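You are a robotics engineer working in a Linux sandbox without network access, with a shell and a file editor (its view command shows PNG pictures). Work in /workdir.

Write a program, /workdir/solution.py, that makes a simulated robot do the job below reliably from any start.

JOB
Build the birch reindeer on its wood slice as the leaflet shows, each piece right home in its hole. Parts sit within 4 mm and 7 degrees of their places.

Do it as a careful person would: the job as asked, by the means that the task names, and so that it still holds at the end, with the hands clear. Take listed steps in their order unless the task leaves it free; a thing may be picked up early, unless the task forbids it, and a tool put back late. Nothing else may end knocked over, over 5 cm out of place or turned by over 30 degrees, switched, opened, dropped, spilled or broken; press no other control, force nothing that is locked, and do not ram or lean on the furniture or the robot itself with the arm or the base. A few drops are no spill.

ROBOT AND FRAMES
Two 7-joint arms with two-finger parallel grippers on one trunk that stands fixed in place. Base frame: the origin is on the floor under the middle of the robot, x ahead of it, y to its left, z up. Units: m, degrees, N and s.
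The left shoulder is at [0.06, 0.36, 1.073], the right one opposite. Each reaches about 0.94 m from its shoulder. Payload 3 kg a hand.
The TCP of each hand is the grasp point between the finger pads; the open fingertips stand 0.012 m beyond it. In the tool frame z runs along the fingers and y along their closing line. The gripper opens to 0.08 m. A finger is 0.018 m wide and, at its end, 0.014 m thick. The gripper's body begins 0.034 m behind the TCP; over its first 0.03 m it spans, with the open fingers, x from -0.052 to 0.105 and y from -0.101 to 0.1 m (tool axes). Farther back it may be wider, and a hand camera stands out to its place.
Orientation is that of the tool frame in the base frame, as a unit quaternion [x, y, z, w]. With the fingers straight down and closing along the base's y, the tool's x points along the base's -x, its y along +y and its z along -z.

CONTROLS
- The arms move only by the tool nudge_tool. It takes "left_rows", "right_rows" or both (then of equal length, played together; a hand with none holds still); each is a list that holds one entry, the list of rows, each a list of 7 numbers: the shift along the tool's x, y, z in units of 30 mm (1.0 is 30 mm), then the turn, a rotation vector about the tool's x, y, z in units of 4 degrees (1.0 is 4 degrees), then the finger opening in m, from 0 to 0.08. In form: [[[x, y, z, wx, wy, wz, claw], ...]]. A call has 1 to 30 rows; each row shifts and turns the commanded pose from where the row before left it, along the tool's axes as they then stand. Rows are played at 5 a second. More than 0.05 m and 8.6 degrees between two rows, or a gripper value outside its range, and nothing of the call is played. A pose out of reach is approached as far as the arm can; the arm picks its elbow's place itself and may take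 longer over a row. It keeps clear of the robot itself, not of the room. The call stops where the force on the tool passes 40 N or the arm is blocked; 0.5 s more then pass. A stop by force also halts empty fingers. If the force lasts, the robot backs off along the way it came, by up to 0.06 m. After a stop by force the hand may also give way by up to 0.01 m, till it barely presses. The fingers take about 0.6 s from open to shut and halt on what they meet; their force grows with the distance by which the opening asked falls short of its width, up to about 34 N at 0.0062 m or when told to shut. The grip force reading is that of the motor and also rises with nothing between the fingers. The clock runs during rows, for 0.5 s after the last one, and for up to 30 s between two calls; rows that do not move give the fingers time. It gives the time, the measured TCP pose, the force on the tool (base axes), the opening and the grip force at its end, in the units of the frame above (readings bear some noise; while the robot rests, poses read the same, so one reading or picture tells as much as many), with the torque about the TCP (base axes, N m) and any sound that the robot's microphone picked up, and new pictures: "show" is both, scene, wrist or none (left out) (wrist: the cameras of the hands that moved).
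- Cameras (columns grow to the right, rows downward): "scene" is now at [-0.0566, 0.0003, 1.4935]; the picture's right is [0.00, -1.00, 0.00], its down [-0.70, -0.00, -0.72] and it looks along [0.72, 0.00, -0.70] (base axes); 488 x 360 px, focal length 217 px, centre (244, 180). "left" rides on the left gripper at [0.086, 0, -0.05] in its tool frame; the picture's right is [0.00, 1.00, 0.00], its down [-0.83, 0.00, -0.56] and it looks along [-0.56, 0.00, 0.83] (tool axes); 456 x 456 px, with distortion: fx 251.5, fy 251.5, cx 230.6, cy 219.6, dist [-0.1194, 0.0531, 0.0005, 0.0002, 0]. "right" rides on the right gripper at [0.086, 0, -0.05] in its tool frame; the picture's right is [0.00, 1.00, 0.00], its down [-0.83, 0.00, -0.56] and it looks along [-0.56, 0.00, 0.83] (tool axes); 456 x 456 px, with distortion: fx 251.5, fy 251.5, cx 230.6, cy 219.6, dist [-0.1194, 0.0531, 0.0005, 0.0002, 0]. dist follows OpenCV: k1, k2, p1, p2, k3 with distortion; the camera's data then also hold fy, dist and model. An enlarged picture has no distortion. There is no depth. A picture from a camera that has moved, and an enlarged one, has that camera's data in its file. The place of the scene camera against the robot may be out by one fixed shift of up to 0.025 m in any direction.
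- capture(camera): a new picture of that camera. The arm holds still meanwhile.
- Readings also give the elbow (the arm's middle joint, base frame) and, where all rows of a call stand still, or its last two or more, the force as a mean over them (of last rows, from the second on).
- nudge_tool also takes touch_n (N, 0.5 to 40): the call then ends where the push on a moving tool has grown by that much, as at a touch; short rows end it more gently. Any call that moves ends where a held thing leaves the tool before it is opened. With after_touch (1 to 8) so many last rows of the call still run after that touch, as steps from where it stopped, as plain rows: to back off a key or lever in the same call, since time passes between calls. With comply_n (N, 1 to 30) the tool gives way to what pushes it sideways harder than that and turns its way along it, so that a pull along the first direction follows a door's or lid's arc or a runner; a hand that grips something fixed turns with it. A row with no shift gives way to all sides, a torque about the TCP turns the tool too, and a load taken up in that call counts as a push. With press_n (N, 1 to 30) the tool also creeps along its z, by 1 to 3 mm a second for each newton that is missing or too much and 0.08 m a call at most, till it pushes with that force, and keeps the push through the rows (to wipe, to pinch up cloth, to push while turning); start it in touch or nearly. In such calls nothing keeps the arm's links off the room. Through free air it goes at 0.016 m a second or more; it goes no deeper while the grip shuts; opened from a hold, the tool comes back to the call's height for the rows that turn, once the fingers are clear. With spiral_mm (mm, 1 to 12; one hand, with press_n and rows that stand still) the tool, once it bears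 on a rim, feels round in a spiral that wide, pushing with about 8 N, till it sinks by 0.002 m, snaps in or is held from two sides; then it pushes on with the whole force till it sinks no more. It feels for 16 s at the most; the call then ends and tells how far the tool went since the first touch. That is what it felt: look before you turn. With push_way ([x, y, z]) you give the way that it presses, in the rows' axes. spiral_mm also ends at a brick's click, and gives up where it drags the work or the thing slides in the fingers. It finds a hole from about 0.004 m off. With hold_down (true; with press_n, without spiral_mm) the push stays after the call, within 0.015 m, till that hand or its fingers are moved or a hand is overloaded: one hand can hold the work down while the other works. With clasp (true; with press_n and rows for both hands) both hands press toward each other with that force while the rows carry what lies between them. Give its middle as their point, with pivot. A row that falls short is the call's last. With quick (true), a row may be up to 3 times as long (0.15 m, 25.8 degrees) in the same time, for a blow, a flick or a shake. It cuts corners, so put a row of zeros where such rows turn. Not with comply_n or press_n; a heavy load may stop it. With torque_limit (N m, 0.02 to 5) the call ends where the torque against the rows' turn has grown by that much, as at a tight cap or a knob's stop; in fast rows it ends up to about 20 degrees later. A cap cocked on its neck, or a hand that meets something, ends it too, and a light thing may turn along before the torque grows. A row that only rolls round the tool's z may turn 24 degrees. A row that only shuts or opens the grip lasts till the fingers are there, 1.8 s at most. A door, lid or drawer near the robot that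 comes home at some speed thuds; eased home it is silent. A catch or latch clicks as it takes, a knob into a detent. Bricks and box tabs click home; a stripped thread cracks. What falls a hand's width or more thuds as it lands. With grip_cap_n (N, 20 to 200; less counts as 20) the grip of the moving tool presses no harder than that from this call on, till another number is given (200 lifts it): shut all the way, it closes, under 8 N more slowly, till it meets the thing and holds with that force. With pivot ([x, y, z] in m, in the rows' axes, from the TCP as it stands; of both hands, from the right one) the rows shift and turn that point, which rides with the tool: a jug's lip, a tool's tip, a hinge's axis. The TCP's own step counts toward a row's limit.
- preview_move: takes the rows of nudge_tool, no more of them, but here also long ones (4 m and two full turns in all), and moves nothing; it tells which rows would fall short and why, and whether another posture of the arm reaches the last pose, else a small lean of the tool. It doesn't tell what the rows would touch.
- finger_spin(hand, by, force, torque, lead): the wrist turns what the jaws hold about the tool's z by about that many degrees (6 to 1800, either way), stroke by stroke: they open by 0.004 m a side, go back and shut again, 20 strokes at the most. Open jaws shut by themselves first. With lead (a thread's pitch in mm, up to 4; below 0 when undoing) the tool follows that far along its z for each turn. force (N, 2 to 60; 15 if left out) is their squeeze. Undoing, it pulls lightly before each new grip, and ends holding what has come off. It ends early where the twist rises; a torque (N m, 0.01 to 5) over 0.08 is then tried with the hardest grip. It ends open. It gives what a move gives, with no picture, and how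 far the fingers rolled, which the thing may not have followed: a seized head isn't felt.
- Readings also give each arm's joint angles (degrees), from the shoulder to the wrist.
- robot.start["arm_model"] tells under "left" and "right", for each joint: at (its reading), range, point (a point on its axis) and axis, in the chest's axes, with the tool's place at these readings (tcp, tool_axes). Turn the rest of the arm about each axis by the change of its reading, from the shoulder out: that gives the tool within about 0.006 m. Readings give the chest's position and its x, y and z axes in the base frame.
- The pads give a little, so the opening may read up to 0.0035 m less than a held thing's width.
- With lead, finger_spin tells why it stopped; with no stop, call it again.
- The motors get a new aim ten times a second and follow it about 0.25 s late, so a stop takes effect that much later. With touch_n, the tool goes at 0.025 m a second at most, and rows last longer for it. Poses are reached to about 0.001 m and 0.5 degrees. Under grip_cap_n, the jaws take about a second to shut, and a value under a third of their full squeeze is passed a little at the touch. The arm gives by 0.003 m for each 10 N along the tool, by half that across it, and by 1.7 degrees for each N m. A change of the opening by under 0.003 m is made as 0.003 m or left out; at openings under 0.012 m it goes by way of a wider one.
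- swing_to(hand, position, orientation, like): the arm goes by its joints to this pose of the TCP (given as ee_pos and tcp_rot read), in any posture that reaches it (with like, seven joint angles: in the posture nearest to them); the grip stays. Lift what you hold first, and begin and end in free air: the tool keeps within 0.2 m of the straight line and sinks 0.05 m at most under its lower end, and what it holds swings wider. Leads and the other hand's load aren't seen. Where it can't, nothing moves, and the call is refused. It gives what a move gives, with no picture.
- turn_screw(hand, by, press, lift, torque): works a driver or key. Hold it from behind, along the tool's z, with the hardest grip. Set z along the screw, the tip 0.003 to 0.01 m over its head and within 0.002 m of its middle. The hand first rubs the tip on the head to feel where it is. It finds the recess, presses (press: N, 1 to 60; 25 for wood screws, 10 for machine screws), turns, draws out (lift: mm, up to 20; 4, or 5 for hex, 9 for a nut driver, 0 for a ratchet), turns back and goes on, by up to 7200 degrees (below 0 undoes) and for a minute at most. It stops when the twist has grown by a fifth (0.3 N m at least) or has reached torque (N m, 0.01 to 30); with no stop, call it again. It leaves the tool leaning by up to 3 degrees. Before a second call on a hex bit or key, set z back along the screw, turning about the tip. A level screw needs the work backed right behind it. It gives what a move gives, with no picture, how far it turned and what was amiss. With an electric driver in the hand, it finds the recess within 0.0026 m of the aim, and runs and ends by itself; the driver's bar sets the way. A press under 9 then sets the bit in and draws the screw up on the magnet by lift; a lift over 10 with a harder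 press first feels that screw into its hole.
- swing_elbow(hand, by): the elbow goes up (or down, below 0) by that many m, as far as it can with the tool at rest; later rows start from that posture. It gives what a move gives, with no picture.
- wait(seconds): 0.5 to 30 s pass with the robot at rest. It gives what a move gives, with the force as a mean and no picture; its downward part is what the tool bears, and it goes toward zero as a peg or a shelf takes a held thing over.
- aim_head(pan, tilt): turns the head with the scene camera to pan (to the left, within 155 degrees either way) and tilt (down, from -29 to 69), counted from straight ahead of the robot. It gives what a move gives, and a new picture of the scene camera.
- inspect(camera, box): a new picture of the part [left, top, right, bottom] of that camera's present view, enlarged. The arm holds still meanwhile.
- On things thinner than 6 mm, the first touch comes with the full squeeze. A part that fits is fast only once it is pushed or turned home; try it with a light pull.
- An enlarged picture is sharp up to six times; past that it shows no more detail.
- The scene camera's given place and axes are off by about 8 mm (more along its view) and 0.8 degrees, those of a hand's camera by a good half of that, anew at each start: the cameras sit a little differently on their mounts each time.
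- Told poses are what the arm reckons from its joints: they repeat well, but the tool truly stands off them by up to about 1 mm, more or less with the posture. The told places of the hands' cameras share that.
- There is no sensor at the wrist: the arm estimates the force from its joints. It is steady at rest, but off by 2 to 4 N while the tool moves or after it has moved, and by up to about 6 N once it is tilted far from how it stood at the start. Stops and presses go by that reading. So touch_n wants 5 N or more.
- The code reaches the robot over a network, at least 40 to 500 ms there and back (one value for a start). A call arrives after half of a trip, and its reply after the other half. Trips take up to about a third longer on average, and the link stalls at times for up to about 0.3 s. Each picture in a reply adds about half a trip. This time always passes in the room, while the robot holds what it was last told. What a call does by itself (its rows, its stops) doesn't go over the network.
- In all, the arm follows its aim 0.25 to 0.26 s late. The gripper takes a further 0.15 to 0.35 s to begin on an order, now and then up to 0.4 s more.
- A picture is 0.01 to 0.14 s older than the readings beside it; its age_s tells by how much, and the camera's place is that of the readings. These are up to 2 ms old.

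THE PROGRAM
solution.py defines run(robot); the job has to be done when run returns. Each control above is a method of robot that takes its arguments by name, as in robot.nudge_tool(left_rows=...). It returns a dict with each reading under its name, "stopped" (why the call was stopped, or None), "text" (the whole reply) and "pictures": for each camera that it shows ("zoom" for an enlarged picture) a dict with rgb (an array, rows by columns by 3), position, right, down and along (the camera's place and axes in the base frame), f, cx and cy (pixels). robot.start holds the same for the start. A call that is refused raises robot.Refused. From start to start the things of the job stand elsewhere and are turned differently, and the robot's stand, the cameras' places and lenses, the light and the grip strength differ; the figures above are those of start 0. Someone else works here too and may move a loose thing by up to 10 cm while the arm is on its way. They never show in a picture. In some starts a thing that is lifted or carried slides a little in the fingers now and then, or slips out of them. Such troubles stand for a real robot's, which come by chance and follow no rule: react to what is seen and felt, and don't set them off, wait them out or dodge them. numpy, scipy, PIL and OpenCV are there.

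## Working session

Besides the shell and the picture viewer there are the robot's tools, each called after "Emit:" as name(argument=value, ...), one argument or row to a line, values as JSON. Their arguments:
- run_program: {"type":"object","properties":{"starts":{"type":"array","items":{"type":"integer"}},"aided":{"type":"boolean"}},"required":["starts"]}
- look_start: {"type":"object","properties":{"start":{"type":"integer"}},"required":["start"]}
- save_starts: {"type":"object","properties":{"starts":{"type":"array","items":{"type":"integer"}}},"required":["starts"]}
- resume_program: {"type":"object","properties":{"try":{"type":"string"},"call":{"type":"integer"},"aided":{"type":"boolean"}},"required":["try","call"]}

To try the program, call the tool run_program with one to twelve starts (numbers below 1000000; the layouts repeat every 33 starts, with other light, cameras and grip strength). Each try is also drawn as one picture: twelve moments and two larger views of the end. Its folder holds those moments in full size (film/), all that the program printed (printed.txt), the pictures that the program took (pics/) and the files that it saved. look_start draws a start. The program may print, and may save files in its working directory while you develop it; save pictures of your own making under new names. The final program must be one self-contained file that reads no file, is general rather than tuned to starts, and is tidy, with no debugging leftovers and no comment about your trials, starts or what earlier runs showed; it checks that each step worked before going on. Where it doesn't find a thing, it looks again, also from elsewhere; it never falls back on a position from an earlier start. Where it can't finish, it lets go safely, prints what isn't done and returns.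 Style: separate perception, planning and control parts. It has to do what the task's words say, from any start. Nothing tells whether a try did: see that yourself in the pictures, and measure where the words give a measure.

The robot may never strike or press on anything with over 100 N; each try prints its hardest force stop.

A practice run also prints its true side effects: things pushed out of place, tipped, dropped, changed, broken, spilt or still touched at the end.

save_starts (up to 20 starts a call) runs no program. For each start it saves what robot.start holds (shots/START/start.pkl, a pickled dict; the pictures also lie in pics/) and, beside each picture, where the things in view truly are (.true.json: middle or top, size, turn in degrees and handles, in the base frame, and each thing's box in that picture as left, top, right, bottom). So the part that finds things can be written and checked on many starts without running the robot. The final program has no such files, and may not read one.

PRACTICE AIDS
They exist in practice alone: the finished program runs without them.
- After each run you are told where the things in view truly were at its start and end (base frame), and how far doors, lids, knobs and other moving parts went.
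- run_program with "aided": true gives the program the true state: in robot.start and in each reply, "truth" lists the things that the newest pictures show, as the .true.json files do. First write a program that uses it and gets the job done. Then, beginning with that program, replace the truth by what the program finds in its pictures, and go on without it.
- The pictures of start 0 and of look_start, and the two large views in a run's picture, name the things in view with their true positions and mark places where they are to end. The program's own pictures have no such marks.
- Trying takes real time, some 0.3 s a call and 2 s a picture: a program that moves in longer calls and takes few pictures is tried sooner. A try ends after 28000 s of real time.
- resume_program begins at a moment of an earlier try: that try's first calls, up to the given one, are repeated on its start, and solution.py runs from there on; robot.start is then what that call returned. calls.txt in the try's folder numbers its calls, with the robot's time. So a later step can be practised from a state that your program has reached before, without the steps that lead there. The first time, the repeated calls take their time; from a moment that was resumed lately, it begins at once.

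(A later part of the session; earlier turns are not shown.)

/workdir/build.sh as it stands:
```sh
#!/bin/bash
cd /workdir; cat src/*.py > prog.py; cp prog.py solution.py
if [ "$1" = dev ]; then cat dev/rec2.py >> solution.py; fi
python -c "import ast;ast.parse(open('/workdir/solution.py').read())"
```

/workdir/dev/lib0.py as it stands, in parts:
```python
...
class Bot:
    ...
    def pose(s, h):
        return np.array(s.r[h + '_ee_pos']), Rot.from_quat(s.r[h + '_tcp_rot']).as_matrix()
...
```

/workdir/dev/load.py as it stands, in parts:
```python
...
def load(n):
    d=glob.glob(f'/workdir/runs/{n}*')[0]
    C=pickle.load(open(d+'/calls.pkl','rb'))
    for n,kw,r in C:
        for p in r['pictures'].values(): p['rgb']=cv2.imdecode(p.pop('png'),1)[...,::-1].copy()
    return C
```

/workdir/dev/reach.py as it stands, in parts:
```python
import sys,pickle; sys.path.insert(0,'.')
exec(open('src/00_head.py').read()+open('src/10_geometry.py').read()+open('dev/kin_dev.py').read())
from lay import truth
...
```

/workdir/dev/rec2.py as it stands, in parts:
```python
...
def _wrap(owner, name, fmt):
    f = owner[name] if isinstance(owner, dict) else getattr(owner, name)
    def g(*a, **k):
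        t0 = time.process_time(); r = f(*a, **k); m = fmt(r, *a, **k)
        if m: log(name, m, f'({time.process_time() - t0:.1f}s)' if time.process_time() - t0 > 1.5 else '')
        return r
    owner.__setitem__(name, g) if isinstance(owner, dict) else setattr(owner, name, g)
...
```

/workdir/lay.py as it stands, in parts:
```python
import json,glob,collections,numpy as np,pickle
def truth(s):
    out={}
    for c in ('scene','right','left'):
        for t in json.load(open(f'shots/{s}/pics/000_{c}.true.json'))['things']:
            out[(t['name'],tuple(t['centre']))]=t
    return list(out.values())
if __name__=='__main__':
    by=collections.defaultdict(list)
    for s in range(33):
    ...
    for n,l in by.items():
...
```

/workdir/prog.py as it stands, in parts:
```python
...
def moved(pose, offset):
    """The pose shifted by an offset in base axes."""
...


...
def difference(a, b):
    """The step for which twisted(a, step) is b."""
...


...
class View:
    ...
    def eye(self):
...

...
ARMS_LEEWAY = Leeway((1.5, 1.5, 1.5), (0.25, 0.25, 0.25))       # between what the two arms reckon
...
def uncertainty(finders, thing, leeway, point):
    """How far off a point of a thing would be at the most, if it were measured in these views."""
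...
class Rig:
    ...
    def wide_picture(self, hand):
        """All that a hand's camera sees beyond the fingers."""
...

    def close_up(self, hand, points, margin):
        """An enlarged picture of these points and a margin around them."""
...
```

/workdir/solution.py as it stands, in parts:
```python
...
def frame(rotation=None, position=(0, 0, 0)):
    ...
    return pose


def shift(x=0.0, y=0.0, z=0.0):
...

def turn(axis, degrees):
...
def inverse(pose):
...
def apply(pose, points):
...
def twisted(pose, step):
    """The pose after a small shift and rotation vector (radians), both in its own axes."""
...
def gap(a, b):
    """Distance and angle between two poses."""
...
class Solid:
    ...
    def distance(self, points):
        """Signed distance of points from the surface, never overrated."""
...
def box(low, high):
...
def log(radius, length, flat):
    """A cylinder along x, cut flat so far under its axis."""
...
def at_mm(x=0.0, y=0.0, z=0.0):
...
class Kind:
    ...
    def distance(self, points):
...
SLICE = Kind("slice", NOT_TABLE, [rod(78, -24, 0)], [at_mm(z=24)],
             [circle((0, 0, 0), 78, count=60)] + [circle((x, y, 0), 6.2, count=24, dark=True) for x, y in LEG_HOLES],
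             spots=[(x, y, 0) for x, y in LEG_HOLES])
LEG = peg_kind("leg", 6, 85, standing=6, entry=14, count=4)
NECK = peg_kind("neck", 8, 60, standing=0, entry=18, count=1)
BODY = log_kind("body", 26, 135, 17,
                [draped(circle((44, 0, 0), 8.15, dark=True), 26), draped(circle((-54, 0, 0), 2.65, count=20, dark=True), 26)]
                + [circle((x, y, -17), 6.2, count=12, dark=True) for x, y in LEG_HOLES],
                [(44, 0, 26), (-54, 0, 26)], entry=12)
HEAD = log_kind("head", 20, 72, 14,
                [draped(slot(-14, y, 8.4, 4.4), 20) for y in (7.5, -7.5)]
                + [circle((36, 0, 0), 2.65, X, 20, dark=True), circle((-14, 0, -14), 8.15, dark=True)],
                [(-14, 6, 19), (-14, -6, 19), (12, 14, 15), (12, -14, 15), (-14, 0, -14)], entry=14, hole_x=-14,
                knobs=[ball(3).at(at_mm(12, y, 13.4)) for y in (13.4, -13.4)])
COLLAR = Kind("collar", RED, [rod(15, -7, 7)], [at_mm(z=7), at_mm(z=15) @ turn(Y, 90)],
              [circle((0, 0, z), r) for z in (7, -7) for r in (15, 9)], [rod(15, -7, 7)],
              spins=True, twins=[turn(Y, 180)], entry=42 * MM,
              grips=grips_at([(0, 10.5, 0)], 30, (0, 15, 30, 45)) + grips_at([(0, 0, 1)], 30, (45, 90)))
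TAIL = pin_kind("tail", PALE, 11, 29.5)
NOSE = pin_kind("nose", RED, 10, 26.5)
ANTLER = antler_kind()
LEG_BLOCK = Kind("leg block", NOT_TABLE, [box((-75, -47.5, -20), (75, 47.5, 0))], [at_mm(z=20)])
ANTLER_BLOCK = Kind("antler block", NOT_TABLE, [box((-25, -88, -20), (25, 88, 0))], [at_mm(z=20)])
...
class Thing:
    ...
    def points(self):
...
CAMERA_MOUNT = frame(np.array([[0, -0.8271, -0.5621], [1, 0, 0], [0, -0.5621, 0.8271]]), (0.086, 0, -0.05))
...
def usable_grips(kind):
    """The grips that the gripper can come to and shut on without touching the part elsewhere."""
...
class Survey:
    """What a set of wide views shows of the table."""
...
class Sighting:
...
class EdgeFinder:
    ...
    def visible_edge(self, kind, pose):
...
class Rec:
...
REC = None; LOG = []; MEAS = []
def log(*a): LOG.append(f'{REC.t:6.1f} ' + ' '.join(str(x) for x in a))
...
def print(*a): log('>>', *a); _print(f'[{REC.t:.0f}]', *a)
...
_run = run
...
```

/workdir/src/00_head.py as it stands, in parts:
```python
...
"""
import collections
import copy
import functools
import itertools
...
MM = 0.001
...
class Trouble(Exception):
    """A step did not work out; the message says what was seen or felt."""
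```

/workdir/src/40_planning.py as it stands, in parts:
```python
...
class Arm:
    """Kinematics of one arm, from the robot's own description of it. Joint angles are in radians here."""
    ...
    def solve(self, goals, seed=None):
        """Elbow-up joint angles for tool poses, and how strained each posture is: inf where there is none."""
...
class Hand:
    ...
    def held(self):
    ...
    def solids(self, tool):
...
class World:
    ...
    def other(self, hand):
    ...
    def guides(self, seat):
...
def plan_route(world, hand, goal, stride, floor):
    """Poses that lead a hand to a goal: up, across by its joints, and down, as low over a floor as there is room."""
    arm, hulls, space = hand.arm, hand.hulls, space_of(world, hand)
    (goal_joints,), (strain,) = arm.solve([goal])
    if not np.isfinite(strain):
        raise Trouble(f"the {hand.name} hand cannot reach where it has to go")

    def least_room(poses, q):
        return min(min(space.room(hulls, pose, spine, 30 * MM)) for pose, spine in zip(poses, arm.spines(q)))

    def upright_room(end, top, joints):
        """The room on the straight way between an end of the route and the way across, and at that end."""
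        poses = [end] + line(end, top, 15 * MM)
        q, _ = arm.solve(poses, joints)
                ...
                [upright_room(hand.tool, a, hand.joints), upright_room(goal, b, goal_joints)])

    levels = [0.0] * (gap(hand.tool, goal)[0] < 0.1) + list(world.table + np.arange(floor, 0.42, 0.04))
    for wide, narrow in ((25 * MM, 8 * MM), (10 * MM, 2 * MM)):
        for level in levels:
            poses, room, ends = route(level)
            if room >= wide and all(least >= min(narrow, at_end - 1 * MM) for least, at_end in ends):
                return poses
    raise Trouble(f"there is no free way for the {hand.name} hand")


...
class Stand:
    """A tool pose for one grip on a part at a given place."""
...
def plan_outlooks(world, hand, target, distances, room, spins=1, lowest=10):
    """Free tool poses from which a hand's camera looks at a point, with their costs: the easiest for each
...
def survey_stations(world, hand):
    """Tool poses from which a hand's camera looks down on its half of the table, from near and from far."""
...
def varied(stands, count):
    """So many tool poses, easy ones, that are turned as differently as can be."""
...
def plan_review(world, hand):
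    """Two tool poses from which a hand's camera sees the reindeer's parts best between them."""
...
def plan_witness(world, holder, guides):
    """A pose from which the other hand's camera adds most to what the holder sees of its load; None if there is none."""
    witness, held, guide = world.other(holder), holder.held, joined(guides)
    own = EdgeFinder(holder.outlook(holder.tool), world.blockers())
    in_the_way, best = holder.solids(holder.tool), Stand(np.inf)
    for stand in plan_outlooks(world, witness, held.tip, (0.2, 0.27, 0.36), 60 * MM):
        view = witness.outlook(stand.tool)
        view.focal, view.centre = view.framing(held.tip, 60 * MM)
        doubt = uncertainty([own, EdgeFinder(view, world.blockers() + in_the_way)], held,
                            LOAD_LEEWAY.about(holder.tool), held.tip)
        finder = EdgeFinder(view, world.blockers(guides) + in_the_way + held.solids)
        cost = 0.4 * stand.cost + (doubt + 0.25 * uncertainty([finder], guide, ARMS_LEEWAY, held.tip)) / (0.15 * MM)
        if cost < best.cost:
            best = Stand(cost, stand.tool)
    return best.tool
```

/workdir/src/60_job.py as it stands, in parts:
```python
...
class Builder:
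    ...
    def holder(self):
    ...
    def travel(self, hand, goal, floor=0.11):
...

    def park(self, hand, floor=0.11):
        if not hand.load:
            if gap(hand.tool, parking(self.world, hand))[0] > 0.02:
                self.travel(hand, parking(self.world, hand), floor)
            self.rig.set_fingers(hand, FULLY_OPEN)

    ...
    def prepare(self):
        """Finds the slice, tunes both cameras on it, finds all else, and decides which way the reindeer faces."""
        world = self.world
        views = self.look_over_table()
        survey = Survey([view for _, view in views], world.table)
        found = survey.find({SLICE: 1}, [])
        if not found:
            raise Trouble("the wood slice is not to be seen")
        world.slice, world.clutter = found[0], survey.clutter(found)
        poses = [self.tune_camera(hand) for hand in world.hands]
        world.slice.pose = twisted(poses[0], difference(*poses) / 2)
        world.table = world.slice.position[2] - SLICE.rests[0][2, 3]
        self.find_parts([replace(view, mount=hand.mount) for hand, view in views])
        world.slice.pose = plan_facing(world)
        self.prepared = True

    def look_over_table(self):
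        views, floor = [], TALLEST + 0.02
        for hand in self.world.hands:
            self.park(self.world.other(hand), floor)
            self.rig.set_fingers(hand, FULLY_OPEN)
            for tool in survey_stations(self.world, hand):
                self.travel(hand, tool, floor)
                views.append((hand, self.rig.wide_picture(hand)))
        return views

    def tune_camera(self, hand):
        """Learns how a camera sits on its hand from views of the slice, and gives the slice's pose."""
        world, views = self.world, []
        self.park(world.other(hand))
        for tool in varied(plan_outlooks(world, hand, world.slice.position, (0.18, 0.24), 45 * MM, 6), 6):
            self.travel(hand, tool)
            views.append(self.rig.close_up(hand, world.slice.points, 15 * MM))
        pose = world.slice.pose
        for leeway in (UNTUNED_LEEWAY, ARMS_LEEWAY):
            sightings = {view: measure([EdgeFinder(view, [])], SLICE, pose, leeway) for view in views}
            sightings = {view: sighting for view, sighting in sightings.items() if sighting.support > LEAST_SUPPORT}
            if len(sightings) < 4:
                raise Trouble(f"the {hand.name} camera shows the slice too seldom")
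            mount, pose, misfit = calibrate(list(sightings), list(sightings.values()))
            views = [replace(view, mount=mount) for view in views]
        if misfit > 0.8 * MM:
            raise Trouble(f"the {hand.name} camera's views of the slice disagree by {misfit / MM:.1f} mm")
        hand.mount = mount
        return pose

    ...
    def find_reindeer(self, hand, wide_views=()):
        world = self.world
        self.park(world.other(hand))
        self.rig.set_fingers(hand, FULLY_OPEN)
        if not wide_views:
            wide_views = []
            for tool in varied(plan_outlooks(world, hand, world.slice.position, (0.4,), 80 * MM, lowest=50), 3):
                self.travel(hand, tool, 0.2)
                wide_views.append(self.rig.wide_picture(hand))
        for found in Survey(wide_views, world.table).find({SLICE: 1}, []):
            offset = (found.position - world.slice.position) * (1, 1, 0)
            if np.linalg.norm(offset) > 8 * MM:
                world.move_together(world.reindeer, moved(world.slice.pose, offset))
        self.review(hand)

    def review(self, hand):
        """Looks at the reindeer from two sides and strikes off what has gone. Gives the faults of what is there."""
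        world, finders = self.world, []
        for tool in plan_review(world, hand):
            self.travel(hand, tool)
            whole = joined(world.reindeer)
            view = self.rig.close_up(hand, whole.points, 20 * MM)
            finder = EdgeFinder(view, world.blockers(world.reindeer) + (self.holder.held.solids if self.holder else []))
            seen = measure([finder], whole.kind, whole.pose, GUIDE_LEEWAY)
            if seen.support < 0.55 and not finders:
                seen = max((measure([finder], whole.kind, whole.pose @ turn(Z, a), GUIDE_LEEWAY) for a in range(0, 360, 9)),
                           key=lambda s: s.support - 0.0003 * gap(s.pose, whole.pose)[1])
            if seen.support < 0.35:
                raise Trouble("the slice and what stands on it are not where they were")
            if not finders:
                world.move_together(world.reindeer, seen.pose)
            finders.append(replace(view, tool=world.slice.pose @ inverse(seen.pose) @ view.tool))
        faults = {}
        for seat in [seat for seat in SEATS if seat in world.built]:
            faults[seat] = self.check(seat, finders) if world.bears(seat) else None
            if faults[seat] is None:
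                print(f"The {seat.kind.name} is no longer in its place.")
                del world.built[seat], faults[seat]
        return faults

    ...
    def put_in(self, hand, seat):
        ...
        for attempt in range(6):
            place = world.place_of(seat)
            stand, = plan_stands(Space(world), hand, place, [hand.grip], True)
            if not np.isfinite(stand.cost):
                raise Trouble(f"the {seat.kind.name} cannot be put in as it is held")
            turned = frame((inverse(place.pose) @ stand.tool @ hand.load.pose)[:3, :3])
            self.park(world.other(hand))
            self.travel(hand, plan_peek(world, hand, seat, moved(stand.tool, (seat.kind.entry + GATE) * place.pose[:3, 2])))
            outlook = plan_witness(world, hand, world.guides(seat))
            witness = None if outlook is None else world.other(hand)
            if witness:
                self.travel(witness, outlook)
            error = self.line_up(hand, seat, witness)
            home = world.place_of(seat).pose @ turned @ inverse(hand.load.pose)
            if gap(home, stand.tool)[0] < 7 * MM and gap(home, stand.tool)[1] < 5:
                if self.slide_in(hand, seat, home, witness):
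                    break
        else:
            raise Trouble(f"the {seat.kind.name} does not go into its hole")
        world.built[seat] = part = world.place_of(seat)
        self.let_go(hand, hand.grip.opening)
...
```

```bash
cd /workdir && cat dev/rec2.py dev/load.py dev/tplan.py; ls dev runs
```

```text
# ---- development only ----
import pickle, time, traceback, sys
np.set_printoptions(precision=2, suppress=True, linewidth=200)
class Rec:
    def __init__(s, robot):
        s._r = robot; s.start = robot.start; s.Refused = robot.Refused; s.calls = [('start', {}, s._slim(robot.start))]; s.t = 0; s.pics = 0; s.truth = []
    def _slim(s, r):
        o = {k: v for k, v in r.items() if k not in ('pictures',)}
        o['pictures'] = {c: {**{k: v for k, v in p.items() if k != 'rgb'}, 'png': cv2.imencode('.jpg', p['rgb'][..., ::-1], [cv2.IMWRITE_JPEG_QUALITY, 97, cv2.IMWRITE_JPEG_SAMPLING_FACTOR, cv2.IMWRITE_JPEG_SAMPLING_FACTOR_444])[1]} for c, p in (r.get('pictures') or {}).items()}
        return o
    def __getattr__(s, n):
        f = getattr(s._r, n)
        def g(**kw):
            r = f(**kw); s.calls.append((n, kw, s._slim(r))); s.t = r.get('t', s.t); s.pics += n == 'inspect'
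            if r.get('truth'): s.truth = r['truth']
            extra = [l for l in r['text'].split('\n') if any(w in l for w in ('stopped', 'sound', 'heard', 'reach', 'thud', 'click', 'block', 'clear of'))]
            if extra: log('   !!', len(s.calls) - 1, [l[:200] for l in extra])
            return r
        return g
REC = None; LOG = []; MEAS = []
def log(*a): LOG.append(f'{REC.t:6.1f} ' + ' '.join(str(x) for x in a))
_print = print
def print(*a): log('>>', *a); _print(f'[{REC.t:.0f}]', *a)
def _wrap(owner, name, fmt):
    f = owner[name] if isinstance(owner, dict) else getattr(owner, name)
    def g(*a, **k):
        t0 = time.process_time(); r = f(*a, **k); m = fmt(r, *a, **k)
        if m: log(name, m, f'({time.process_time() - t0:.1f}s)' if time.process_time() - t0 > 1.5 else '')
        return r
    owner.__setitem__(name, g) if isinstance(owner, dict) else setattr(owner, name, g)
def _lw(l): return next((n[:-7] for n, v in globals().items() if n.endswith('_LEEWAY') and v.shifts == l.shifts and v.turns == l.turns), '?')
def _m(r, finders, kind, guess, leeway):
    d = np.r_[(r.pose[:3, 3] - guess[:3, 3]) @ leeway.axes / MM, np.degrees(Rotation.from_matrix(r.pose[:3, :3] @ guess[:3, :3].T).as_rotvec()) @ leeway.axes]
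    MEAS.append(dict(t=REC.t, name=kind.name, lw=_lw(leeway), guess=guess, pose=r.pose, support=r.support, axes=leeway.axes, kind=kind.name if kind in KINDS else [kind.solids, kind.edges, kind.rounded] and None,
                     views=[dict(pic=f.view.pic if hasattr(f.view, 'pic') else PICS.get(id(f.view.image)), tool=f.view.tool, mount=f.view.mount, dots=f.view.project(f.visible_edge(kind, r.pose)[:, 0])[0].astype('f4'),
                                 blockers=[(b.low, b.high, b.pose, b.round_axes, b.radius) for b in f.blockers] if kind in KINDS else None) for f in finders]))
    return f'#{len(MEAS) - 1} {kind.name} {_lw(leeway)} x{len(finders)} sup {r.support:.2f} n{r.samples} d {d[:3].round(1)} {d[3:].round(1)}'
PICS = {}; KEEP = []
def _p(r, *a): PICS[id(r.image)] = len(REC.calls) - 1; KEEP.append(r.image)
G = globals()
_wrap(G, 'measure', _m); _wrap(Rig, 'picture', _p)
_wrap(G, 'calibrate', lambda r, *a: f'{(difference(CAMERA_MOUNT, r[0]) * np.r_[[1e3] * 3, [57.3] * 3])} slice {r[1][:3, 3] * 1e3} {heading(r[1][:3, 0]):.1f} rms {r[2] * 1e3:.2f}')
def _tr(t): return 'NONE' if not np.isfinite(t.cost) else f"{t.hand.name} {t.cost:.1f} tilt {angle_between(t.tool[:3, 2], -Z):.0f} grip {t.grip.pose[:3, 3] * 1e3} " + 'P' * len(t.passes) + ('S' if t.stopover is not None else '')
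_wrap(G, 'plan_fetch', lambda r, w, seat: f'{seat.kind.name} {_tr(r[1])}')
_wrap(G, 'plan_facing', lambda r, w: f'{heading(r[:3, 0]):.0f}')
_wrap(G, 'plan_witness', lambda r, w, h, g: 'none' if r is None else f'eye-tip {((r @ CAMERA_MOUNT)[:3, 3] - h.held.tip) * 1e3}')
_wrap(G, 'plan_peek', lambda r, w, h, seat, gate: f'{(r - gate)[:3, 3] * 1e3} tilt {angle_between(r[:3, 2], -Z):.0f}')
_wrap(G, 'plan_review', lambda r, w, h: f'{[((t @ CAMERA_MOUNT)[:3, 3] - w.slice.position).round(2) for t in r]}')
_wrap(Survey, 'find', lambda r, s, *a: ' '.join(f'{t.kind.name}{(t.position * 1e3).round().astype(int)}{heading(t.pose[:3, 0]):.0f}' + ('' if t.pose[2, 2] > 0.99 else '!') for t in r))
def _s(r, rig, hand, goal, point): return f'miss {(apply(hand.tool @ inverse(goal), point) - point) * 1e3} {gap(goal, hand.tool)[1]:.2f}'
_wrap(Rig, 'settle', _s)
def _g(r, rig, hand, goal, stride, *a, **k):
    if stride < 1.4 * MM: return f'lag {(hand.tool - rig.aim[hand])[:3, 3] * 1e3} F {REC.calls[-1][2][hand.name + "_ft_force"]} w {hand.opening * 1e3:.1f}'
_wrap(Rig, 'glide', _g)
_wrap(Builder, 'take', lambda r, b, hand, *a: f'width {hand.opening * 1e3:.1f}')
_wrap(Builder, 'check', lambda r, b, seat, v: f'{seat.kind.name} ' + ('GONE' if r is None else f'proud {r[0] * 1e3:.1f} twist {r[1]:.1f}'))
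_wrap(Builder, 'slide_in', lambda r, *a: str(r))
_wrap(Builder, 'has_entered', lambda r, b, hand, seat, w: f'{r} {(hand.held.tip - b.world.place_of(seat).mouth) @ b.world.place_of(seat).pose[:3, :3] * 1e3}')
WORLDS = []
def _w(r, b, *a):
    w = b.world; WORLDS.append(dict(t=REC.t, table=w.table, clutter=w.clutter.astype('f4'), things=[(t.kind.name, t.pose) for t in w.things()], mounts=[h.mount for h in w.hands]))
_wrap(Builder, 'find_parts', _w)
_run = run
def run(robot):
    global REC
    REC = Rec(robot); t0 = time.time()
    try: _run(REC)
    except Exception: print(traceback.format_exc()[-1500:])
    finally:
        _print(f'real {time.time() - t0:.0f}s cpu {time.process_time():.0f}s calls {len(REC.calls)} pics {REC.pics}')
        open('log.txt', 'w').write('\n'.join(LOG)); pickle.dump(REC.calls, open('calls.pkl', 'wb')); pickle.dump((MEAS, WORLDS), open('meas.pkl', 'wb'))
import pickle, cv2, numpy as np, glob
from scipy.spatial.transform import Rotation as Rot
np.set_printoptions(precision=4, suppress=True, linewidth=170)
def load(n):
    d=glob.glob(f'/workdir/runs/{n}*')[0]
    C=pickle.load(open(d+'/calls.pkl','rb'))
    for n,kw,r in C:
        for p in r['pictures'].values(): p['rgb']=cv2.imdecode(p.pop('png'),1)[...,::-1].copy()
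    return C
import sys,time,pickle; sys.path.insert(0,'.'); sys.path.insert(0,'dev')
from prog import *
import prog
from lay import truth
np.set_printoptions(precision=3,suppress=True,linewidth=200)
NAMES={'small birch slice':SLICE,'thin birch leg':LEG,'reindeer body':BODY,'thick birch neck':NECK,'red collar ring':COLLAR,'reindeer head':HEAD,'brown antler':ANTLER,'red nose':NOSE,'white pompom tail':TAIL,'antler block':ANTLER_BLOCK,'leg block':LEG_BLOCK}
def true_things(tr):
    out=[]
    for t in tr:
        k=NAMES.get(t['name'])
        if k is None: continue
        P=shift(*t['centre'][:2],0.74)@turn(Z,t['yaw']+(0 if k is ANTLER else 180))@k.rests[0]
        if k is ANTLER: P=P@at_mm(-16.8)
        if not any(o.kind is k and np.linalg.norm(o.position-P[:3,3])<0.01 for o in out): out.append(Thing(k,P))
    return out
def mkworld(s):
    st=pickle.load(open(f'shots/{s}/start.pkl','rb')); chest=frame(np.array(st['chest axes']).T,st['chest position'])
    hs=[]
    for n,sg in (('left',1),('right',-1)):
        h=Hand(n,Arm(st['arm_model'][n],chest),(251.5,np.array([230.,220.]),456),CAMERA_MOUNT); hs.append(h)
        h.tool=shift(0.40,0.48*sg,1.05)@DOWN; h.joints=h.arm.solve([h.tool])[0][0]
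    w=World(*hs); T=true_things(truth(s)); w.slice=[t for t in T if t.kind is SLICE][0]; w.loose=[t for t in T if t is not w.slice]
    far=max(t.points[:,0].max() for t in T); x=max(0.865,far+0.015)
    w.clutter=np.array([(x+0.33*z,y,0.74+z) for y in np.arange(-0.25,0.3,0.006) for z in np.arange(0.01,0.27,0.01)])
    return w
def desc(t):
    if not np.isfinite(t.cost): return 'NONE'
    return f"{t.hand.name[0]}{t.cost:.1f}/{angle_between(t.tool[:3,2],-Z):.0f}"+'P'*len(t.passes)+('S' if t.stopover is not None else '')
if __name__=='__main__':
    for k in KINDS[3:]:
        t0=time.time(); n=len(usable_grips(k)); c=np.isfinite(passing_costs(k)).sum() if not k.spins else 0; print(k.name,len(k.grips),n,c,round(time.time()-t0,1))
    for s in map(int,sys.argv[1:]):
        for face in (0,180):
            w=mkworld(s); w.slice.pose=w.slice.pose@turn(Z,face); o=[]; t0=time.time(); tot=0
            for seat in SEATS:
                place=w.place_of(seat); c=[t for t in w.loose if t.kind is seat.kind]
                if c and not (face and seat.kind is LEG):
                    tr=plan_transfer(w,c[0],place); o.append(seat.kind.name[:2]+':'+desc(tr)); tot+=tr.cost*(seat.kind is not LEG)
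                if c: w.loose.remove(c[0])
                w.built[seat]=place
            print(s,f'{time.time()-t0:.0f}s {tot:.0f}',' '.join(o),flush=True)
dev:
ba0.py
col.py
e1.py
e2.py
e3.py
e4.py
e5.py
e6.py
e7.py
e8.py
e9.py
kin_dev.py
lib0.py
load.py
meas.py
meas_antler.py
meas_tab.py
mounts.pkl
reach.py
rec.py
rec2.py
shapes_dev.py
t1.py
t2.py
t3.py
tedge.py
thand.py
tplan.py
tsurvey.py
vsurvey.py

runs:
002_start1
004_start1
005_start1
006_start20
007_start20
008_start20
009_start20
010_start20
011_start20
012_start20
013_start20
014_start33
014_start34
015_start37
015_start38
015_start42
015_start46
015_start49
015_start53
015_start59
015_start60
015_start61
015_start62
```

Emit:
run_program(
  starts=[53],
)

```text
start 53: the program ran to its end; ended at 0 s after 0 calls; force stops 0; side effects: none; picture: runs/016_start53/film.png
truly, at the start (base frame, m): small birch slice middle [0.682, 0.023, 0.752], turned -93.0 degrees; thin birch leg middle [0.759, 0.395, 0.788], turned -106.0 degrees; thin birch leg middle [0.817, 0.378, 0.788], turned -106.0 degrees; thin birch leg middle [0.744, 0.342, 0.788], turned -106.0 degrees; thin birch leg middle [0.802, 0.325, 0.788], turned -106.0 degrees; reindeer body middle [0.599, -0.196, 0.761], turned -75.0 degrees; thick birch neck middle [0.706, 0.204, 0.77], turned -16.0 degrees; red collar ring middle [0.738, 0.155, 0.747], turned 172.0 degrees; reindeer head middle [0.655, 0.171, 0.757], turned 83.0 degrees; brown antler middle [0.736, -0.239, 0.781], turned -8.0 degrees; brown antler middle [0.742, -0.194, 0.781], turned -8.0 degrees; red nose middle [0.823, -0.155, 0.758], turned 19.0 degrees; white pompom tail middle [0.807, 0.073, 0.76], turned 9.0 degrees; boxwood pick middle [0.618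, 0.46, 0.773], turned -90.0 degrees; boxwood pick middle [0.696, 0.46, 0.773], turned -90.0 degrees; leg block middle [0.773, 0.334, 0.75], turned -106.0 degrees
truly, at the end (base frame, m): small birch slice middle [0.682, 0.023, 0.752], turned -93.0 degrees; thin birch leg middle [0.759, 0.395, 0.788], turned -106.0 degrees; thin birch leg middle [0.817, 0.378, 0.788], turned -106.0 degrees; thin birch leg middle [0.744, 0.342, 0.788], turned -106.0 degrees; thin birch leg middle [0.802, 0.325, 0.788], turned -106.0 degrees; reindeer body middle [0.599, -0.196, 0.761], turned -75.0 degrees; thick birch neck middle [0.706, 0.204, 0.77], turned -16.0 degrees; red collar ring middle [0.738, 0.155, 0.747], turned 172.0 degrees; reindeer head middle [0.655, 0.171, 0.757], turned 83.0 degrees; brown antler middle [0.736, -0.239, 0.781], turned -8.0 degrees; brown antler middle [0.742, -0.194, 0.781], turned -8.0 degrees; red nose middle [0.823, -0.155, 0.758], turned 19.0 degrees; white pompom tail middle [0.807, 0.073, 0.76], turned 9.0 degrees; boxwood pick middle [0.618, 0.46, 0.773], turned -90.0 degrees; boxwood pick middle [0.696, 0.46, 0.773], turned -90.0 degrees; leg block middle [0.773, 0.334, 0.75], turned -106.0 degrees
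[0] 
    self.rig.play(hand, plan_route(self.world, hand, goal, (25 if hand.load else 42) * MM, floor), rest=4)
                        ~~~~~~~~~~^^^^^^^^^^^^^^^^^^^^^^^^^^^^^^^^^^^^^^^^^^^^^^^^^^^^^^^^^^^^^^^
  File "solution.py", line 1240, in plan_route
    levels = [0.0] * (gap(hand.tool, goal)[0] < 0.1) + list(world.table + np.arange(floor, 0.42, 0.04))
             ~~~~~~^~~~~~~~~~~~~~~~~~~~~~~~~~~~~~~~~
TypeError: can't multiply sequence by non-int of type 'numpy.bool'

During handling of the above exception, another exception occurred:

Traceback (most recent call last):
  File "solution.py", line 2108, in run
    try: _run(REC)
         ~~~~^^^^^
  File "solution.py", line 2039, in run
    builder.wind_up()
    ~~~~~~~~~~~~~~~^^
  File "solution.py", line 1644, in wind_up
    self.park(hand)
    ~~~~~~~~~^^^^^^
  File "solution.py", line 1660, in park
    self.travel(hand, parking(self.world, hand), floor)
    ~~~~~~~~~~~^^^^^^^^^^^^^^^^^^^^^^^^^^^^^^^^^^^^^^^^
  File "solution.py", line 1655, in travel
    self.rig.play(hand, plan_route(self.world, hand, goal, (25 if hand.load else 42) * MM, floor), rest=4)
                        ~~~~~~~~~~^^^^^^^^^^^^^^^^^^^^^^^^^^^^^^^^^^^^^^^^^^^^^^^^^^^^^^^^^^^^^^^
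  File "solution.py", line 1240, in plan_route
    levels = [0.0] * (gap(hand.tool, goal)[0] < 0.1) + list(world.table + np.arange(floor, 0.42, 0.04))
             ~~~~~~^~~~~~~~~~~~~~~~~~~~~~~~~~~~~~~~~
TypeError: can't multiply sequence by non-int of type 'numpy.bool'

real 0s cpu 1s calls 1 pics 0
```

```bash
cd /workdir && sed -i 's/levels = \[0.0\] \* (gap(hand.tool, goal)\[0\] < 0.1) + list/levels = ([0.0] if gap(hand.tool, goal)[0] < 0.1 else []) + list/' src/40_planning.py && ./build.sh dev && cat > dev/mock.py <<'EOF'
"""Offline run of the whole program: ideal arms, perception replaced by the truth."""
import sys,time,pickle; sys.path.insert(0,'.'); sys.path.insert(0,'dev')
import numpy as np
import solution as S
from solution import *
from lay import truth
NAMES={'small birch slice':SLICE,'thin birch leg':LEG,'reindeer body':BODY,'thick birch neck':NECK,'red collar ring':COLLAR,'reindeer head':HEAD,'brown antler':ANTLER,'red nose':NOSE,'white pompom tail':TAIL,'antler block':ANTLER_BLOCK,'leg block':LEG_BLOCK}
def true_things(tr):
    out=[]
    for t in tr:
        k=NAMES.get(t['name'])
        if k is None: continue
        P=shift(*t['centre'][:2],0.74)@turn(Z,t['yaw']+(0 if k is ANTLER else 180))@k.rests[0]
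        if k is ANTLER: P=P@at_mm(-16.8)
        if not any(o.kind is k and np.linalg.norm(o.position-P[:3,3])<0.01 for o in out): out.append(Thing(k,P))
    return out
class Mock:
    class Refused(Exception): pass
    def __init__(s,n):
        s.start=pickle.load(open(f'shots/{n}/start.pkl','rb')); s.state={k:v for k,v in s.start.items() if k not in('pictures','truth')}; s.state.update(text='',stopped=None,t=0)
        s.things=true_things(truth(n)); chest=frame(np.array(s.start['chest axes']).T,s.start['chest position'])
        s.arm={h:Arm(s.start['arm_model'][h],chest) for h in('left','right')}; s.held={}
    def tool(s,h): return frame(Rotation.from_quat(s.state[h+'_tcp_rot']).as_matrix(),s.state[h+'_ee_pos'])
    def nudge_tool(s,**kw):
        h='left' if 'left_rows' in kw else 'right'; T=s.tool(h); q=np.radians(s.state[h+'_joint angles']); s.state['text']=''
        for r in kw[h+'_rows'][0]:
            st=np.r_[np.array(r[:3])*0.03,np.radians(np.array(r[3:6])*4)]
            if np.linalg.norm(st[:3])>0.05 or np.degrees(np.linalg.norm(st[3:]))>8.6: raise s.Refused('row too long')
            T=twisted(T,st); s.state['t']+=0.2
        (q2,),(c,)=s.arm[h].solve([T],q)
        if not np.isfinite(c): (q2,),(c,)=s.arm[h].solve([T])
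        if not np.isfinite(c): S.log('   !! mock: no IK at end of call',T[:3,3])
        s.state['t']+=0.7; s.state[h+'_joint angles']=np.degrees(q2); s.state[h+'_ee_pos']=T[:3,3]; s.state[h+'_tcp_rot']=Rotation.from_matrix(T[:3,:3]).as_quat()
        w=r[6]
        if w>0: s.held.pop(h,None); s.state[h+'_width']=w
        elif h not in s.held:
            t=min([t for t in s.things if t.kind.grips],key=lambda t:t.kind.distance(apply(inverse(t.pose),T[:3,3][None]+0.006*T[:3,2]))[0])
            g=min(usable_grips(t.kind),key=lambda g:min(gap(t.pose@y@g.pose,T)[0]*1e3+gap(t.pose@y@g.pose,T)[1] for y in t.kind.symmetries))
            s.held[h]=(t,inverse(T)@t.pose); s.state[h+'_width']=g.width-0.0015
        if h in s.held: s.held[h][0].pose=T@s.held[h][1]
        return dict(s.state)
    def inspect(s,camera,box):
        p=s.start['pictures'][camera]; z=456/(box[2]-box[0])
        return {**s.state,'pictures':{'zoom':dict(rgb=np.zeros((456,456,3),'u1'),f=p['f']*z,cx=(p['cx']-box[0])*z,cy=(p['cy']-box[1])*z)}}
def setup(M):
    def measure(finders,kind,guess,leeway):
        n=sum(len(f.visible_edge(kind,guess)) for f in finders)
        if n<25: S.log('   ?? few samples',kind.name,n)
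        return Sighting(guess,0.9,n)
    S.measure=measure
    S.Survey.__init__=lambda s,v,t:None
    S.Survey.find=lambda s,wanted,known:[Thing(t.kind,t.pose.copy()) for t in M.things if wanted.get(t.kind) and not any(k.kind is t.kind and np.linalg.norm(k.position-t.position)<0.005 for k in known)]
    far=max(t.points[:,0].max() for t in M.things); x=max(0.865,far+0.015)
    S.Survey.clutter=lambda s,th:np.array([(x+0.33*z,y,0.74+z) for y in np.arange(-0.25,0.3,0.006) for z in np.arange(0.01,0.27,0.01)])
    S.calibrate=lambda v,s:(CAMERA_MOUNT,s[0].pose,0)
if __name__=='__main__':
    for n in map(int,sys.argv[1:]):
        M=Mock(n); setup(M); S.LOG.clear(); S.REC=S.Rec(M); t0=time.time(); S._print=lambda *a:None
        try: S._run(S.REC)
        except Exception: S.print(traceback.format_exc()[-1200:])
        open(f'/tmp/mock{n}.txt','w').write('\n'.join(S.LOG))
        sys.stdout.write(f'== {n}: sim {S.REC.t:.0f}s cpu {time.time()-t0:.0f}s calls {len(S.REC.calls)} pics {S.REC.pics}\n'+''.join(l+'\n' for l in S.LOG if ('>>' in l and 'is in.' not in l) or '!!' in l or '??' in l)); sys.stdout.flush()
EOF
export OMP_NUM_THREADS=1; timeout 550 python dev/mock.py 20
```

```text
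== 20: sim 1031s cpu 70s calls 473 pics 130
 594.3 >> Setback: there is no free way for the left hand.
 633.5    ?? few samples neck 4
 645.0 >> Setback: there is no free way for the left hand.
 684.2    ?? few samples neck 4
 695.7 >> Setback: there is no free way for the left hand.
 776.4    ?? few samples neck 9
 797.8 >> Setback: there is no free way for the left hand.
 885.2    ?? few samples neck 7
 906.6 >> Setback: there is no free way for the right hand.
 988.0    ?? few samples neck 9
1009.4 >> Setback: there is no free way for the left hand.
1031.0 >> Not done: antler, nose
```

```bash
cd /workdir && sed -n 1,200p /tmp/mock20.txt | cut -c1-190 | grep -v "settle\|glide" | head -120
```

```text
 150.8 plan_fetch body right 0.0 tilt 0 grip [0. 0. 5.]  
 150.8 plan_fetch neck left 0.0 tilt 0 grip [ 0.  0. 19.]  
 150.8 plan_fetch tail left 3.8 tilt 10 grip [0. 0. 6.]  
 150.8 plan_fetch collar left 0.0 tilt 0 grip [ 0.   0.  10.5]  
 150.8 plan_fetch head left 0.8 tilt 30 grip [0. 0. 5.]  
 150.8 plan_fetch antler right 0.7 tilt 0 grip [13.  0. 37.]  
 150.8 plan_fetch antler right 0.2 tilt 15 grip [10.  0. 28.]  
 150.8 plan_fetch nose right 5.0 tilt 10 grip [0. 0. 6.] S (4.5s)
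 150.8 plan_fetch body right 0.2 tilt 10 grip [0. 0. 5.]  
 150.8 plan_fetch neck left 0.0 tilt 0 grip [ 0.  0. 19.]  
 150.8 plan_fetch tail left 1.3 tilt 10 grip [0. 0. 6.]  
 150.8 plan_fetch collar left 0.0 tilt 0 grip [ 0.   0.  10.5]  
 150.8 plan_fetch head left 0.0 tilt 0 grip [0. 0. 5.]  
 150.8 plan_fetch antler right 0.7 tilt 15 grip [10.  0. 28.]  
 150.8 plan_fetch antler right 0.0 tilt 0 grip [10.  0. 28.]  
 150.8 plan_fetch nose right 1.2 tilt 30 grip [0. 0. 6.]  
 150.8 plan_facing -94 (14.6s)
 150.8 plan_fetch leg left 0.0 tilt 0 grip [ 0.   0.  31.5]  (2.3s)
 165.2 take width 10.5 
 167.1 plan_peek [ 0.  0. 14.] tilt 0 
 173.0 plan_witness eye-tip [-338.68  -71.99   98.55] 
 185.2 slide_in True 
 189.0 check leg proud 0.0 twist 0.0 
 189.0 >> The leg is in.
 189.0 plan_fetch leg left 0.0 tilt 0 grip [ 0.   0.  31.5]  (2.1s)
 203.2 take width 10.5 
 205.1 plan_peek [-13.98 -20.73  14.  ] tilt 0 
 212.7 plan_witness eye-tip [-231.69 -257.31   98.55] 
 224.7 slide_in True 
 228.5 check leg proud 0.0 twist 0.0 
 228.5 >> The leg is in.
 228.5 plan_fetch leg left 0.0 tilt 0 grip [ 0.   0.  31.5]  
 241.9 take width 10.5 
 243.8 plan_peek [ 0.  0. 14.] tilt 0 
 249.5 plan_witness eye-tip [-314.43 -127.38  120.44] 
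 262.3 slide_in True 
 266.1 check leg proud 0.0 twist 0.0 
 266.1 >> The leg is in.
 266.1 plan_fetch leg left 0.0 tilt 0 grip [ 0.   0.  31.5]  
 280.9 take width 10.5 
 282.8 plan_peek [-13.98 -20.73  14.  ] tilt 0 
 289.5 plan_witness eye-tip [-231.69 -257.31   98.55] 
 301.9 slide_in True 
 305.7 check leg proud 0.0 twist 0.0 
 305.7 >> The leg is in.
 305.7 plan_fetch body right 0.2 tilt 10 grip [0. 0. 5.]  
 322.6 take width 50.5 
 324.5 plan_peek [-54.87   3.84  14.  ] tilt 10 
 332.7 plan_witness eye-tip [-54.   254.01  73.91] 
 345.3 slide_in True 
 349.1 check body proud 0.0 twist 0.0 
 349.1 >> The body is in.
 349.1 plan_fetch neck left 0.0 tilt 0 grip [ 0.  0. 19.]  
 364.4 take width 14.5 
 366.3 plan_peek [ 0.  0. 14.] tilt 0 
 371.6 plan_witness eye-tip [ -95.54 -235.82   90.33] 
 384.9 slide_in True 
 388.7 check neck proud 0.0 twist 0.0 
 388.7 >> The neck is in.
 388.7 plan_fetch tail left 1.3 tilt 10 grip [0. 0. 6.]  
 402.7 take width 20.5 
 404.6 plan_peek [ 0.  0. 14.] tilt 10 
 408.9 plan_witness eye-tip [ 116.91 -236.25   58.46] 
 419.6 has_entered True [-0.   0.  -4.5] 
 425.0 slide_in True 
 428.8 check tail proud 0.0 twist 0.0 
 428.8 >> The tail is in.
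 428.8 plan_fetch collar left 0.0 tilt 0 grip [ 0.   0.  10.5]  
 445.8 take width 28.5 
 447.7 plan_peek [  4.77 -24.54  14.  ] tilt 0 
 453.0 plan_witness eye-tip [  95.54 -235.82   90.33] 
 478.0 slide_in True 
 481.8 check collar proud 0.0 twist 0.0 
 481.8 >> The collar is in.
 481.8 plan_fetch head left 0.0 tilt 0 grip [0. 0. 5.]  
 499.3 take width 38.5 
 501.2 plan_peek [ -1.74 -24.94  14.  ] tilt 0 
 506.7 plan_witness eye-tip [ -54.   -254.01   73.91] 
 520.7 slide_in True 
 524.5 check head proud 0.0 twist 0.0 
 524.5 >> The head is in.
 524.5 plan_fetch antler right 0.7 tilt 15 grip [10.  0. 28.]  
 541.2 take width 2.5 
 542.9 plan_peek [24.94 -1.74 14.  ] tilt 15 
 547.2 plan_witness eye-tip [155.88 315.    77.94] 
 558.3 has_entered True [ 0.   0.  -4.5] 
 562.6 slide_in True 
 566.4 check antler proud 0.0 twist 0.0 
 566.4 >> The antler is in.
 566.4 plan_fetch antler right 0.0 tilt 0 grip [10.  0. 28.]  
 582.6 take width 2.5 
 584.5 plan_peek [ 0.  0. 14.] tilt 0 
 594.3 plan_witness eye-tip [-145.71 -125.71   54.45] 
 594.3 >> Setback: there is no free way for the left hand.
 620.5 plan_review [array([-0.13,  0.22,  0.25]), array([0.19, 0.06, 0.32])] 
 633.5 check leg proud 0.0 twist 0.0 
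 633.5 check leg proud 0.0 twist 0.0 
 633.5 check leg proud 0.0 twist 0.0 
 633.5 check leg proud 0.0 twist 0.0 
 633.5 check body proud 0.0 twist 0.0 
 633.5    ?? few samples neck 4
 633.5 check neck proud 0.0 twist 0.0 
 633.5 check tail proud -0.0 twist 0.0 
 633.5 check collar proud -0.0 twist 0.0 
 633.5 check head proud -0.0 twist -0.0 
 633.5 check antler proud 0.0 twist 0.0 
 641.1 plan_peek [ 0.  0. 14.] tilt 0 
 645.0 plan_witness eye-tip [-145.71 -125.71   54.45] 
 645.0 >> Setback: there is no free way for the left hand.
 671.2 plan_review [array([-0.13,  0.22,  0.25]), array([0.19, 0.06, 0.32])] 
 684.2 check leg proud 0.0 twist 0.0 
 684.2 check leg proud 0.0 twist 0.0 
 684.2 check leg proud 0.0 twist 0.0 
 684.2 check leg proud 0.0 twist 0.0 
 684.2 check body proud 0.0 twist 0.0 
 684.2    ?? few samples neck 4
 684.2 check neck proud 0.0 twist 0.0 
 684.2 check tail proud -0.0 twist 0.0 
 684.2 check collar proud -0.0 twist 0.0 
 684.2 check head proud -0.0 twist -0.0 
```

```bash
cd /workdir && python - <<'EOF'
import re
p='src/40_planning.py'; s=open(p).read()
s=s.replace('''    """A pose from which the other hand's camera adds most to what the holder sees of its load; None if there is none."""''','''    """Poses from which the other hand's camera adds to what the holder sees of its load, the best first."""''')
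s=s.replace('''    in_the_way, best = holder.solids(holder.tool), Stand(np.inf)
    for stand in plan_outlooks(world, witness, held.tip, (0.2, 0.27, 0.36), 60 * MM):
''','''    in_the_way, stands = holder.solids(holder.tool), plan_outlooks(world, witness, held.tip, (0.2, 0.27, 0.36), 60 * MM)
    for stand in stands:
''')
s=s.replace('''        cost = 0.4 * stand.cost + (doubt + 0.25 * uncertainty([finder], guide, ARMS_LEEWAY, held.tip)) / (0.15 * MM)
        if cost < best.cost:
            best = Stand(cost, stand.tool)
    return best.tool
''','''        stand.cost = 0.4 * stand.cost + (doubt + 0.25 * uncertainty([finder], guide, ARMS_LEEWAY, held.tip)) / (0.15 * MM)
    return [stand.tool for stand in sorted(stands, key=lambda s: s.cost)]
''')
open(p,'w').write(s)
p='src/00_head.py'; s=open(p).read()
s=s.replace('''    """A step did not work out; the message says what was seen or felt."""
''','''    """A step did not work out; the message says what was seen or felt."""


class NoRoute(Trouble):
    """A hand has no free way to a goal; nothing has moved."""
''')
open(p,'w').write(s)
p='src/40_planning.py'; s=open(p).read()
s=s.replace('raise Trouble(f"the {hand.name} hand cannot reach where it has to go")','raise NoRoute(f"the {hand.name} hand cannot reach where it has to go")')
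s=s.replace('raise Trouble(f"there is no free way for the {hand.name} hand")','raise NoRoute(f"there is no free way for the {hand.name} hand")')
open(p,'w').write(s)
p='src/60_job.py'; s=open(p).read()
s=s.replace('''    def park(self, hand, floor=0.11):''','''    def visit(self, hand, goals, floor=0.11):
        """Goes to those of the goals in turn to which there is a free way, and yields at each."""
        for goal in goals:
            with contextlib.suppress(NoRoute):
                self.travel(hand, goal, floor)
                yield hand

    def park(self, hand, floor=0.11):''')
s=s.replace('''            for tool in survey_stations(self.world, hand):
                self.travel(hand, tool, floor)
                views.append((hand, self.rig.wide_picture(hand)))
''','''            for _ in self.visit(hand, survey_stations(self.world, hand), floor):
                views.append((hand, self.rig.wide_picture(hand)))
''')
s=s.replace('''        world, views = self.world, []
        self.park(world.other(hand))
        for tool in varied(plan_outlooks(world, hand, world.slice.position, (0.18, 0.24), 45 * MM, 6), 6):
            self.travel(hand, tool)
            views.append(self.rig.close_up(hand, world.slice.points, 15 * MM))
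''','''        world = self.world
        self.park(world.other(hand))
        tools = varied(plan_outlooks(world, hand, world.slice.position, (0.18, 0.24), 45 * MM, 6), 6)
        views = [self.rig.close_up(hand, world.slice.points, 15 * MM) for _ in self.visit(hand, tools)]
''')
s=s.replace('''            wide_views = []
            for tool in varied(plan_outlooks(world, hand, world.slice.position, (0.4,), 80 * MM, lowest=50), 3):
                self.travel(hand, tool, 0.2)
                wide_views.append(self.rig.wide_picture(hand))
''','''            tools = varied(plan_outlooks(world, hand, world.slice.position, (0.4,), 80 * MM, lowest=50), 3)
            wide_views = [self.rig.wide_picture(hand) for _ in self.visit(hand, tools, 0.2)]
''')
s=s.replace('''        for tool in plan_review(world, hand):
            self.travel(hand, tool)
''','''        for _ in self.visit(hand, plan_review(world, hand)):
''')
s=s.replace('''            outlook = plan_witness(world, hand, world.guides(seat))
            witness = None if outlook is None else world.other(hand)
            if witness:
                self.travel(witness, outlook)
''','''            witness = next(self.visit(world.other(hand), plan_witness(world, hand, world.guides(seat))[:12]), None)
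''')
open(p,'w').write(s)
p='src/00_head.py'; s=open(p).read()
s=s.replace('import collections\n','import collections\nimport contextlib\n')
open(p,'w').write(s)
p='dev/rec2.py'; s=open(p).read()
s=s.replace("""_wrap(G, 'plan_witness', lambda r, w, h, g: 'none' if r is None else f'eye-tip {((r @ CAMERA_MOUNT)[:3, 3] - h.held.tip) * 1e3}')""",
"""_wrap(Builder, 'line_up', lambda r, b, h, seat, w: 'NO WITNESS' if w is None else f'eye-tip {(((w.tool @ CAMERA_MOUNT)[:3, 3] - h.held.tip) * 1e3).round()} arm err {(apply(r, h.held.tip) - h.held.tip) * 1e3} load {difference(h.load.pose, np.eye(4))[:3] * 1e3}')""")
open(p,'w').write(s)
EOF
./build.sh dev; export OMP_NUM_THREADS=1; (timeout 550 python dev/mock.py 20 18 8 > /tmp/m1.txt &  timeout 550 python dev/mock.py 28 16 32 > /tmp/m2.txt; wait); cat /tmp/m1.txt /tmp/m2.txt
```

```text
== 20: sim 690s cpu 54s calls 347 pics 92
 682.0    ?? few samples neck 2
 690.4 >> The reindeer is built, and every piece was seen in its place.
== 18: sim 723s cpu 55s calls 355 pics 92
 714.2    ?? few samples neck 6
 722.6 >> The reindeer is built, and every piece was seen in its place.
== 8: sim 755s cpu 52s calls 358 pics 92
 748.2    ?? few samples neck 3
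 754.5 >> The reindeer is built, and every piece was seen in its place.
== 28: sim 505s cpu 21s calls 220 pics 87
 186.6 >> Setback: no leg is to be seen.
 249.7 >> Setback: no leg is to be seen.
 318.2 >> Setback: no leg is to be seen.
 374.5 >> Setback: no leg is to be seen.
 443.0 >> Setback: no leg is to be seen.
 499.3 >> Setback: no leg is to be seen.
 504.8 >> Not done: leg, leg, leg, body, neck, tail, collar, head, antler, antler, nose
== 16: sim 645s cpu 57s calls 285 pics 102
 319.0 >> Setback: no way was found to bring the body to its place.
 383.5 >> Setback: no way was found to bring the body to its place.
 451.8 >> Setback: no way was found to bring the body to its place.
 511.3 >> Setback: no way was found to bring the body to its place.
 579.6 >> Setback: no way was found to bring the body to its place.
 639.1 >> Setback: no way was found to bring the body to its place.
 644.6 >> Not done: body, neck, tail, collar, head, antler, antler, nose
== 32: sim 730s cpu 55s calls 356 pics 92
 725.2    ?? few samples leg 13
 725.2    ?? few samples neck 9
 729.7 >> The reindeer is built, and every piece was seen in its place.
```

Emit:
run_program(
  starts=[53],
)

```text
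start 53: the program ran to its end; ended at 1021 s after 368 calls; force stops 0; side effects: none; picture: runs/017_start53/film.png
truly, at the start (base frame, m): small birch slice middle [0.682, 0.023, 0.752], turned -93.0 degrees; thin birch leg middle [0.759, 0.395, 0.788], turned -106.0 degrees; thin birch leg middle [0.817, 0.378, 0.788], turned -106.0 degrees; thin birch leg middle [0.744, 0.342, 0.788], turned -106.0 degrees; thin birch leg middle [0.802, 0.325, 0.788], turned -106.0 degrees; reindeer body middle [0.599, -0.196, 0.761], turned -75.0 degrees; thick birch neck middle [0.706, 0.204, 0.77], turned -16.0 degrees; red collar ring middle [0.738, 0.155, 0.747], turned 172.0 degrees; reindeer head middle [0.655, 0.171, 0.757], turned 83.0 degrees; brown antler middle [0.736, -0.239, 0.781], turned -8.0 degrees; brown antler middle [0.742, -0.194, 0.781], turned -8.0 degrees; red nose middle [0.823, -0.155, 0.758], turned 19.0 degrees; white pompom tail middle [0.807, 0.073, 0.76], turned 9.0 degrees; boxwood pick middle [0.618, 0.46, 0.773], turned -90.0 degrees; boxwood pick middle [0.696, 0.46, 0.773], turned -90.0 degrees; leg block middle [0.773, 0.334, 0.75], turned -106.0 degrees
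truly, at the end (base frame, m): small birch slice middle [0.682, 0.024, 0.752], turned -94.0 degrees; thin birch leg middle [0.674, 0.066, 0.792], turned -125.0 degrees; thin birch leg middle [0.696, 0.065, 0.792], turned 115.0 degrees; thin birch leg middle [0.691, -0.019, 0.792], turned -140.0 degrees; thin birch leg middle [0.669, -0.018, 0.792], turned -95.0 degrees; reindeer body middle [0.683, 0.024, 0.844], turned 87.0 degrees; thick birch neck middle [0.68, -0.02, 0.878], turned -49.0 degrees; red collar ring middle [0.738, 0.155, 0.747], turned 172.0 degrees; reindeer head middle [0.655, 0.171, 0.757], turned 83.0 degrees; brown antler middle [0.736, -0.239, 0.781], turned -8.0 degrees; brown antler middle [0.742, -0.194, 0.781], turned -8.0 degrees; white pompom tail middle [0.807, 0.073, 0.76], turned 9.0 degrees; boxwood pick middle [0.618, 0.46, 0.773], turned -90.0 degrees; brass candle cup middle [0.597, 0.535, 0.756], turned -90.0 degrees; brass candle cup middle [0.597, 0.605, 0.756], turned -90.0 degrees; boxwood pick middle [0.696, 0.46, 0.773], turned -90.0 degrees
[251] The leg is in.
[313] The leg is in.
[375] The leg is in.
[435] The leg is in.
[495] The body is in.
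[554] The neck is in.
[554] Setback: no way was found to bring the tail to its place.
[641] Setback: no way was found to bring the tail to its place.
[738] Setback: no way was found to bring the tail to its place.
[818] Setback: no way was found to bring the tail to its place.
[912] Setback: no way was found to bring the tail to its place.
[998] Setback: no way was found to bring the tail to its place.
[1021] Not done: tail, collar, head, antler, antler, nose
real 605s cpu 146s calls 369 pics 112
```

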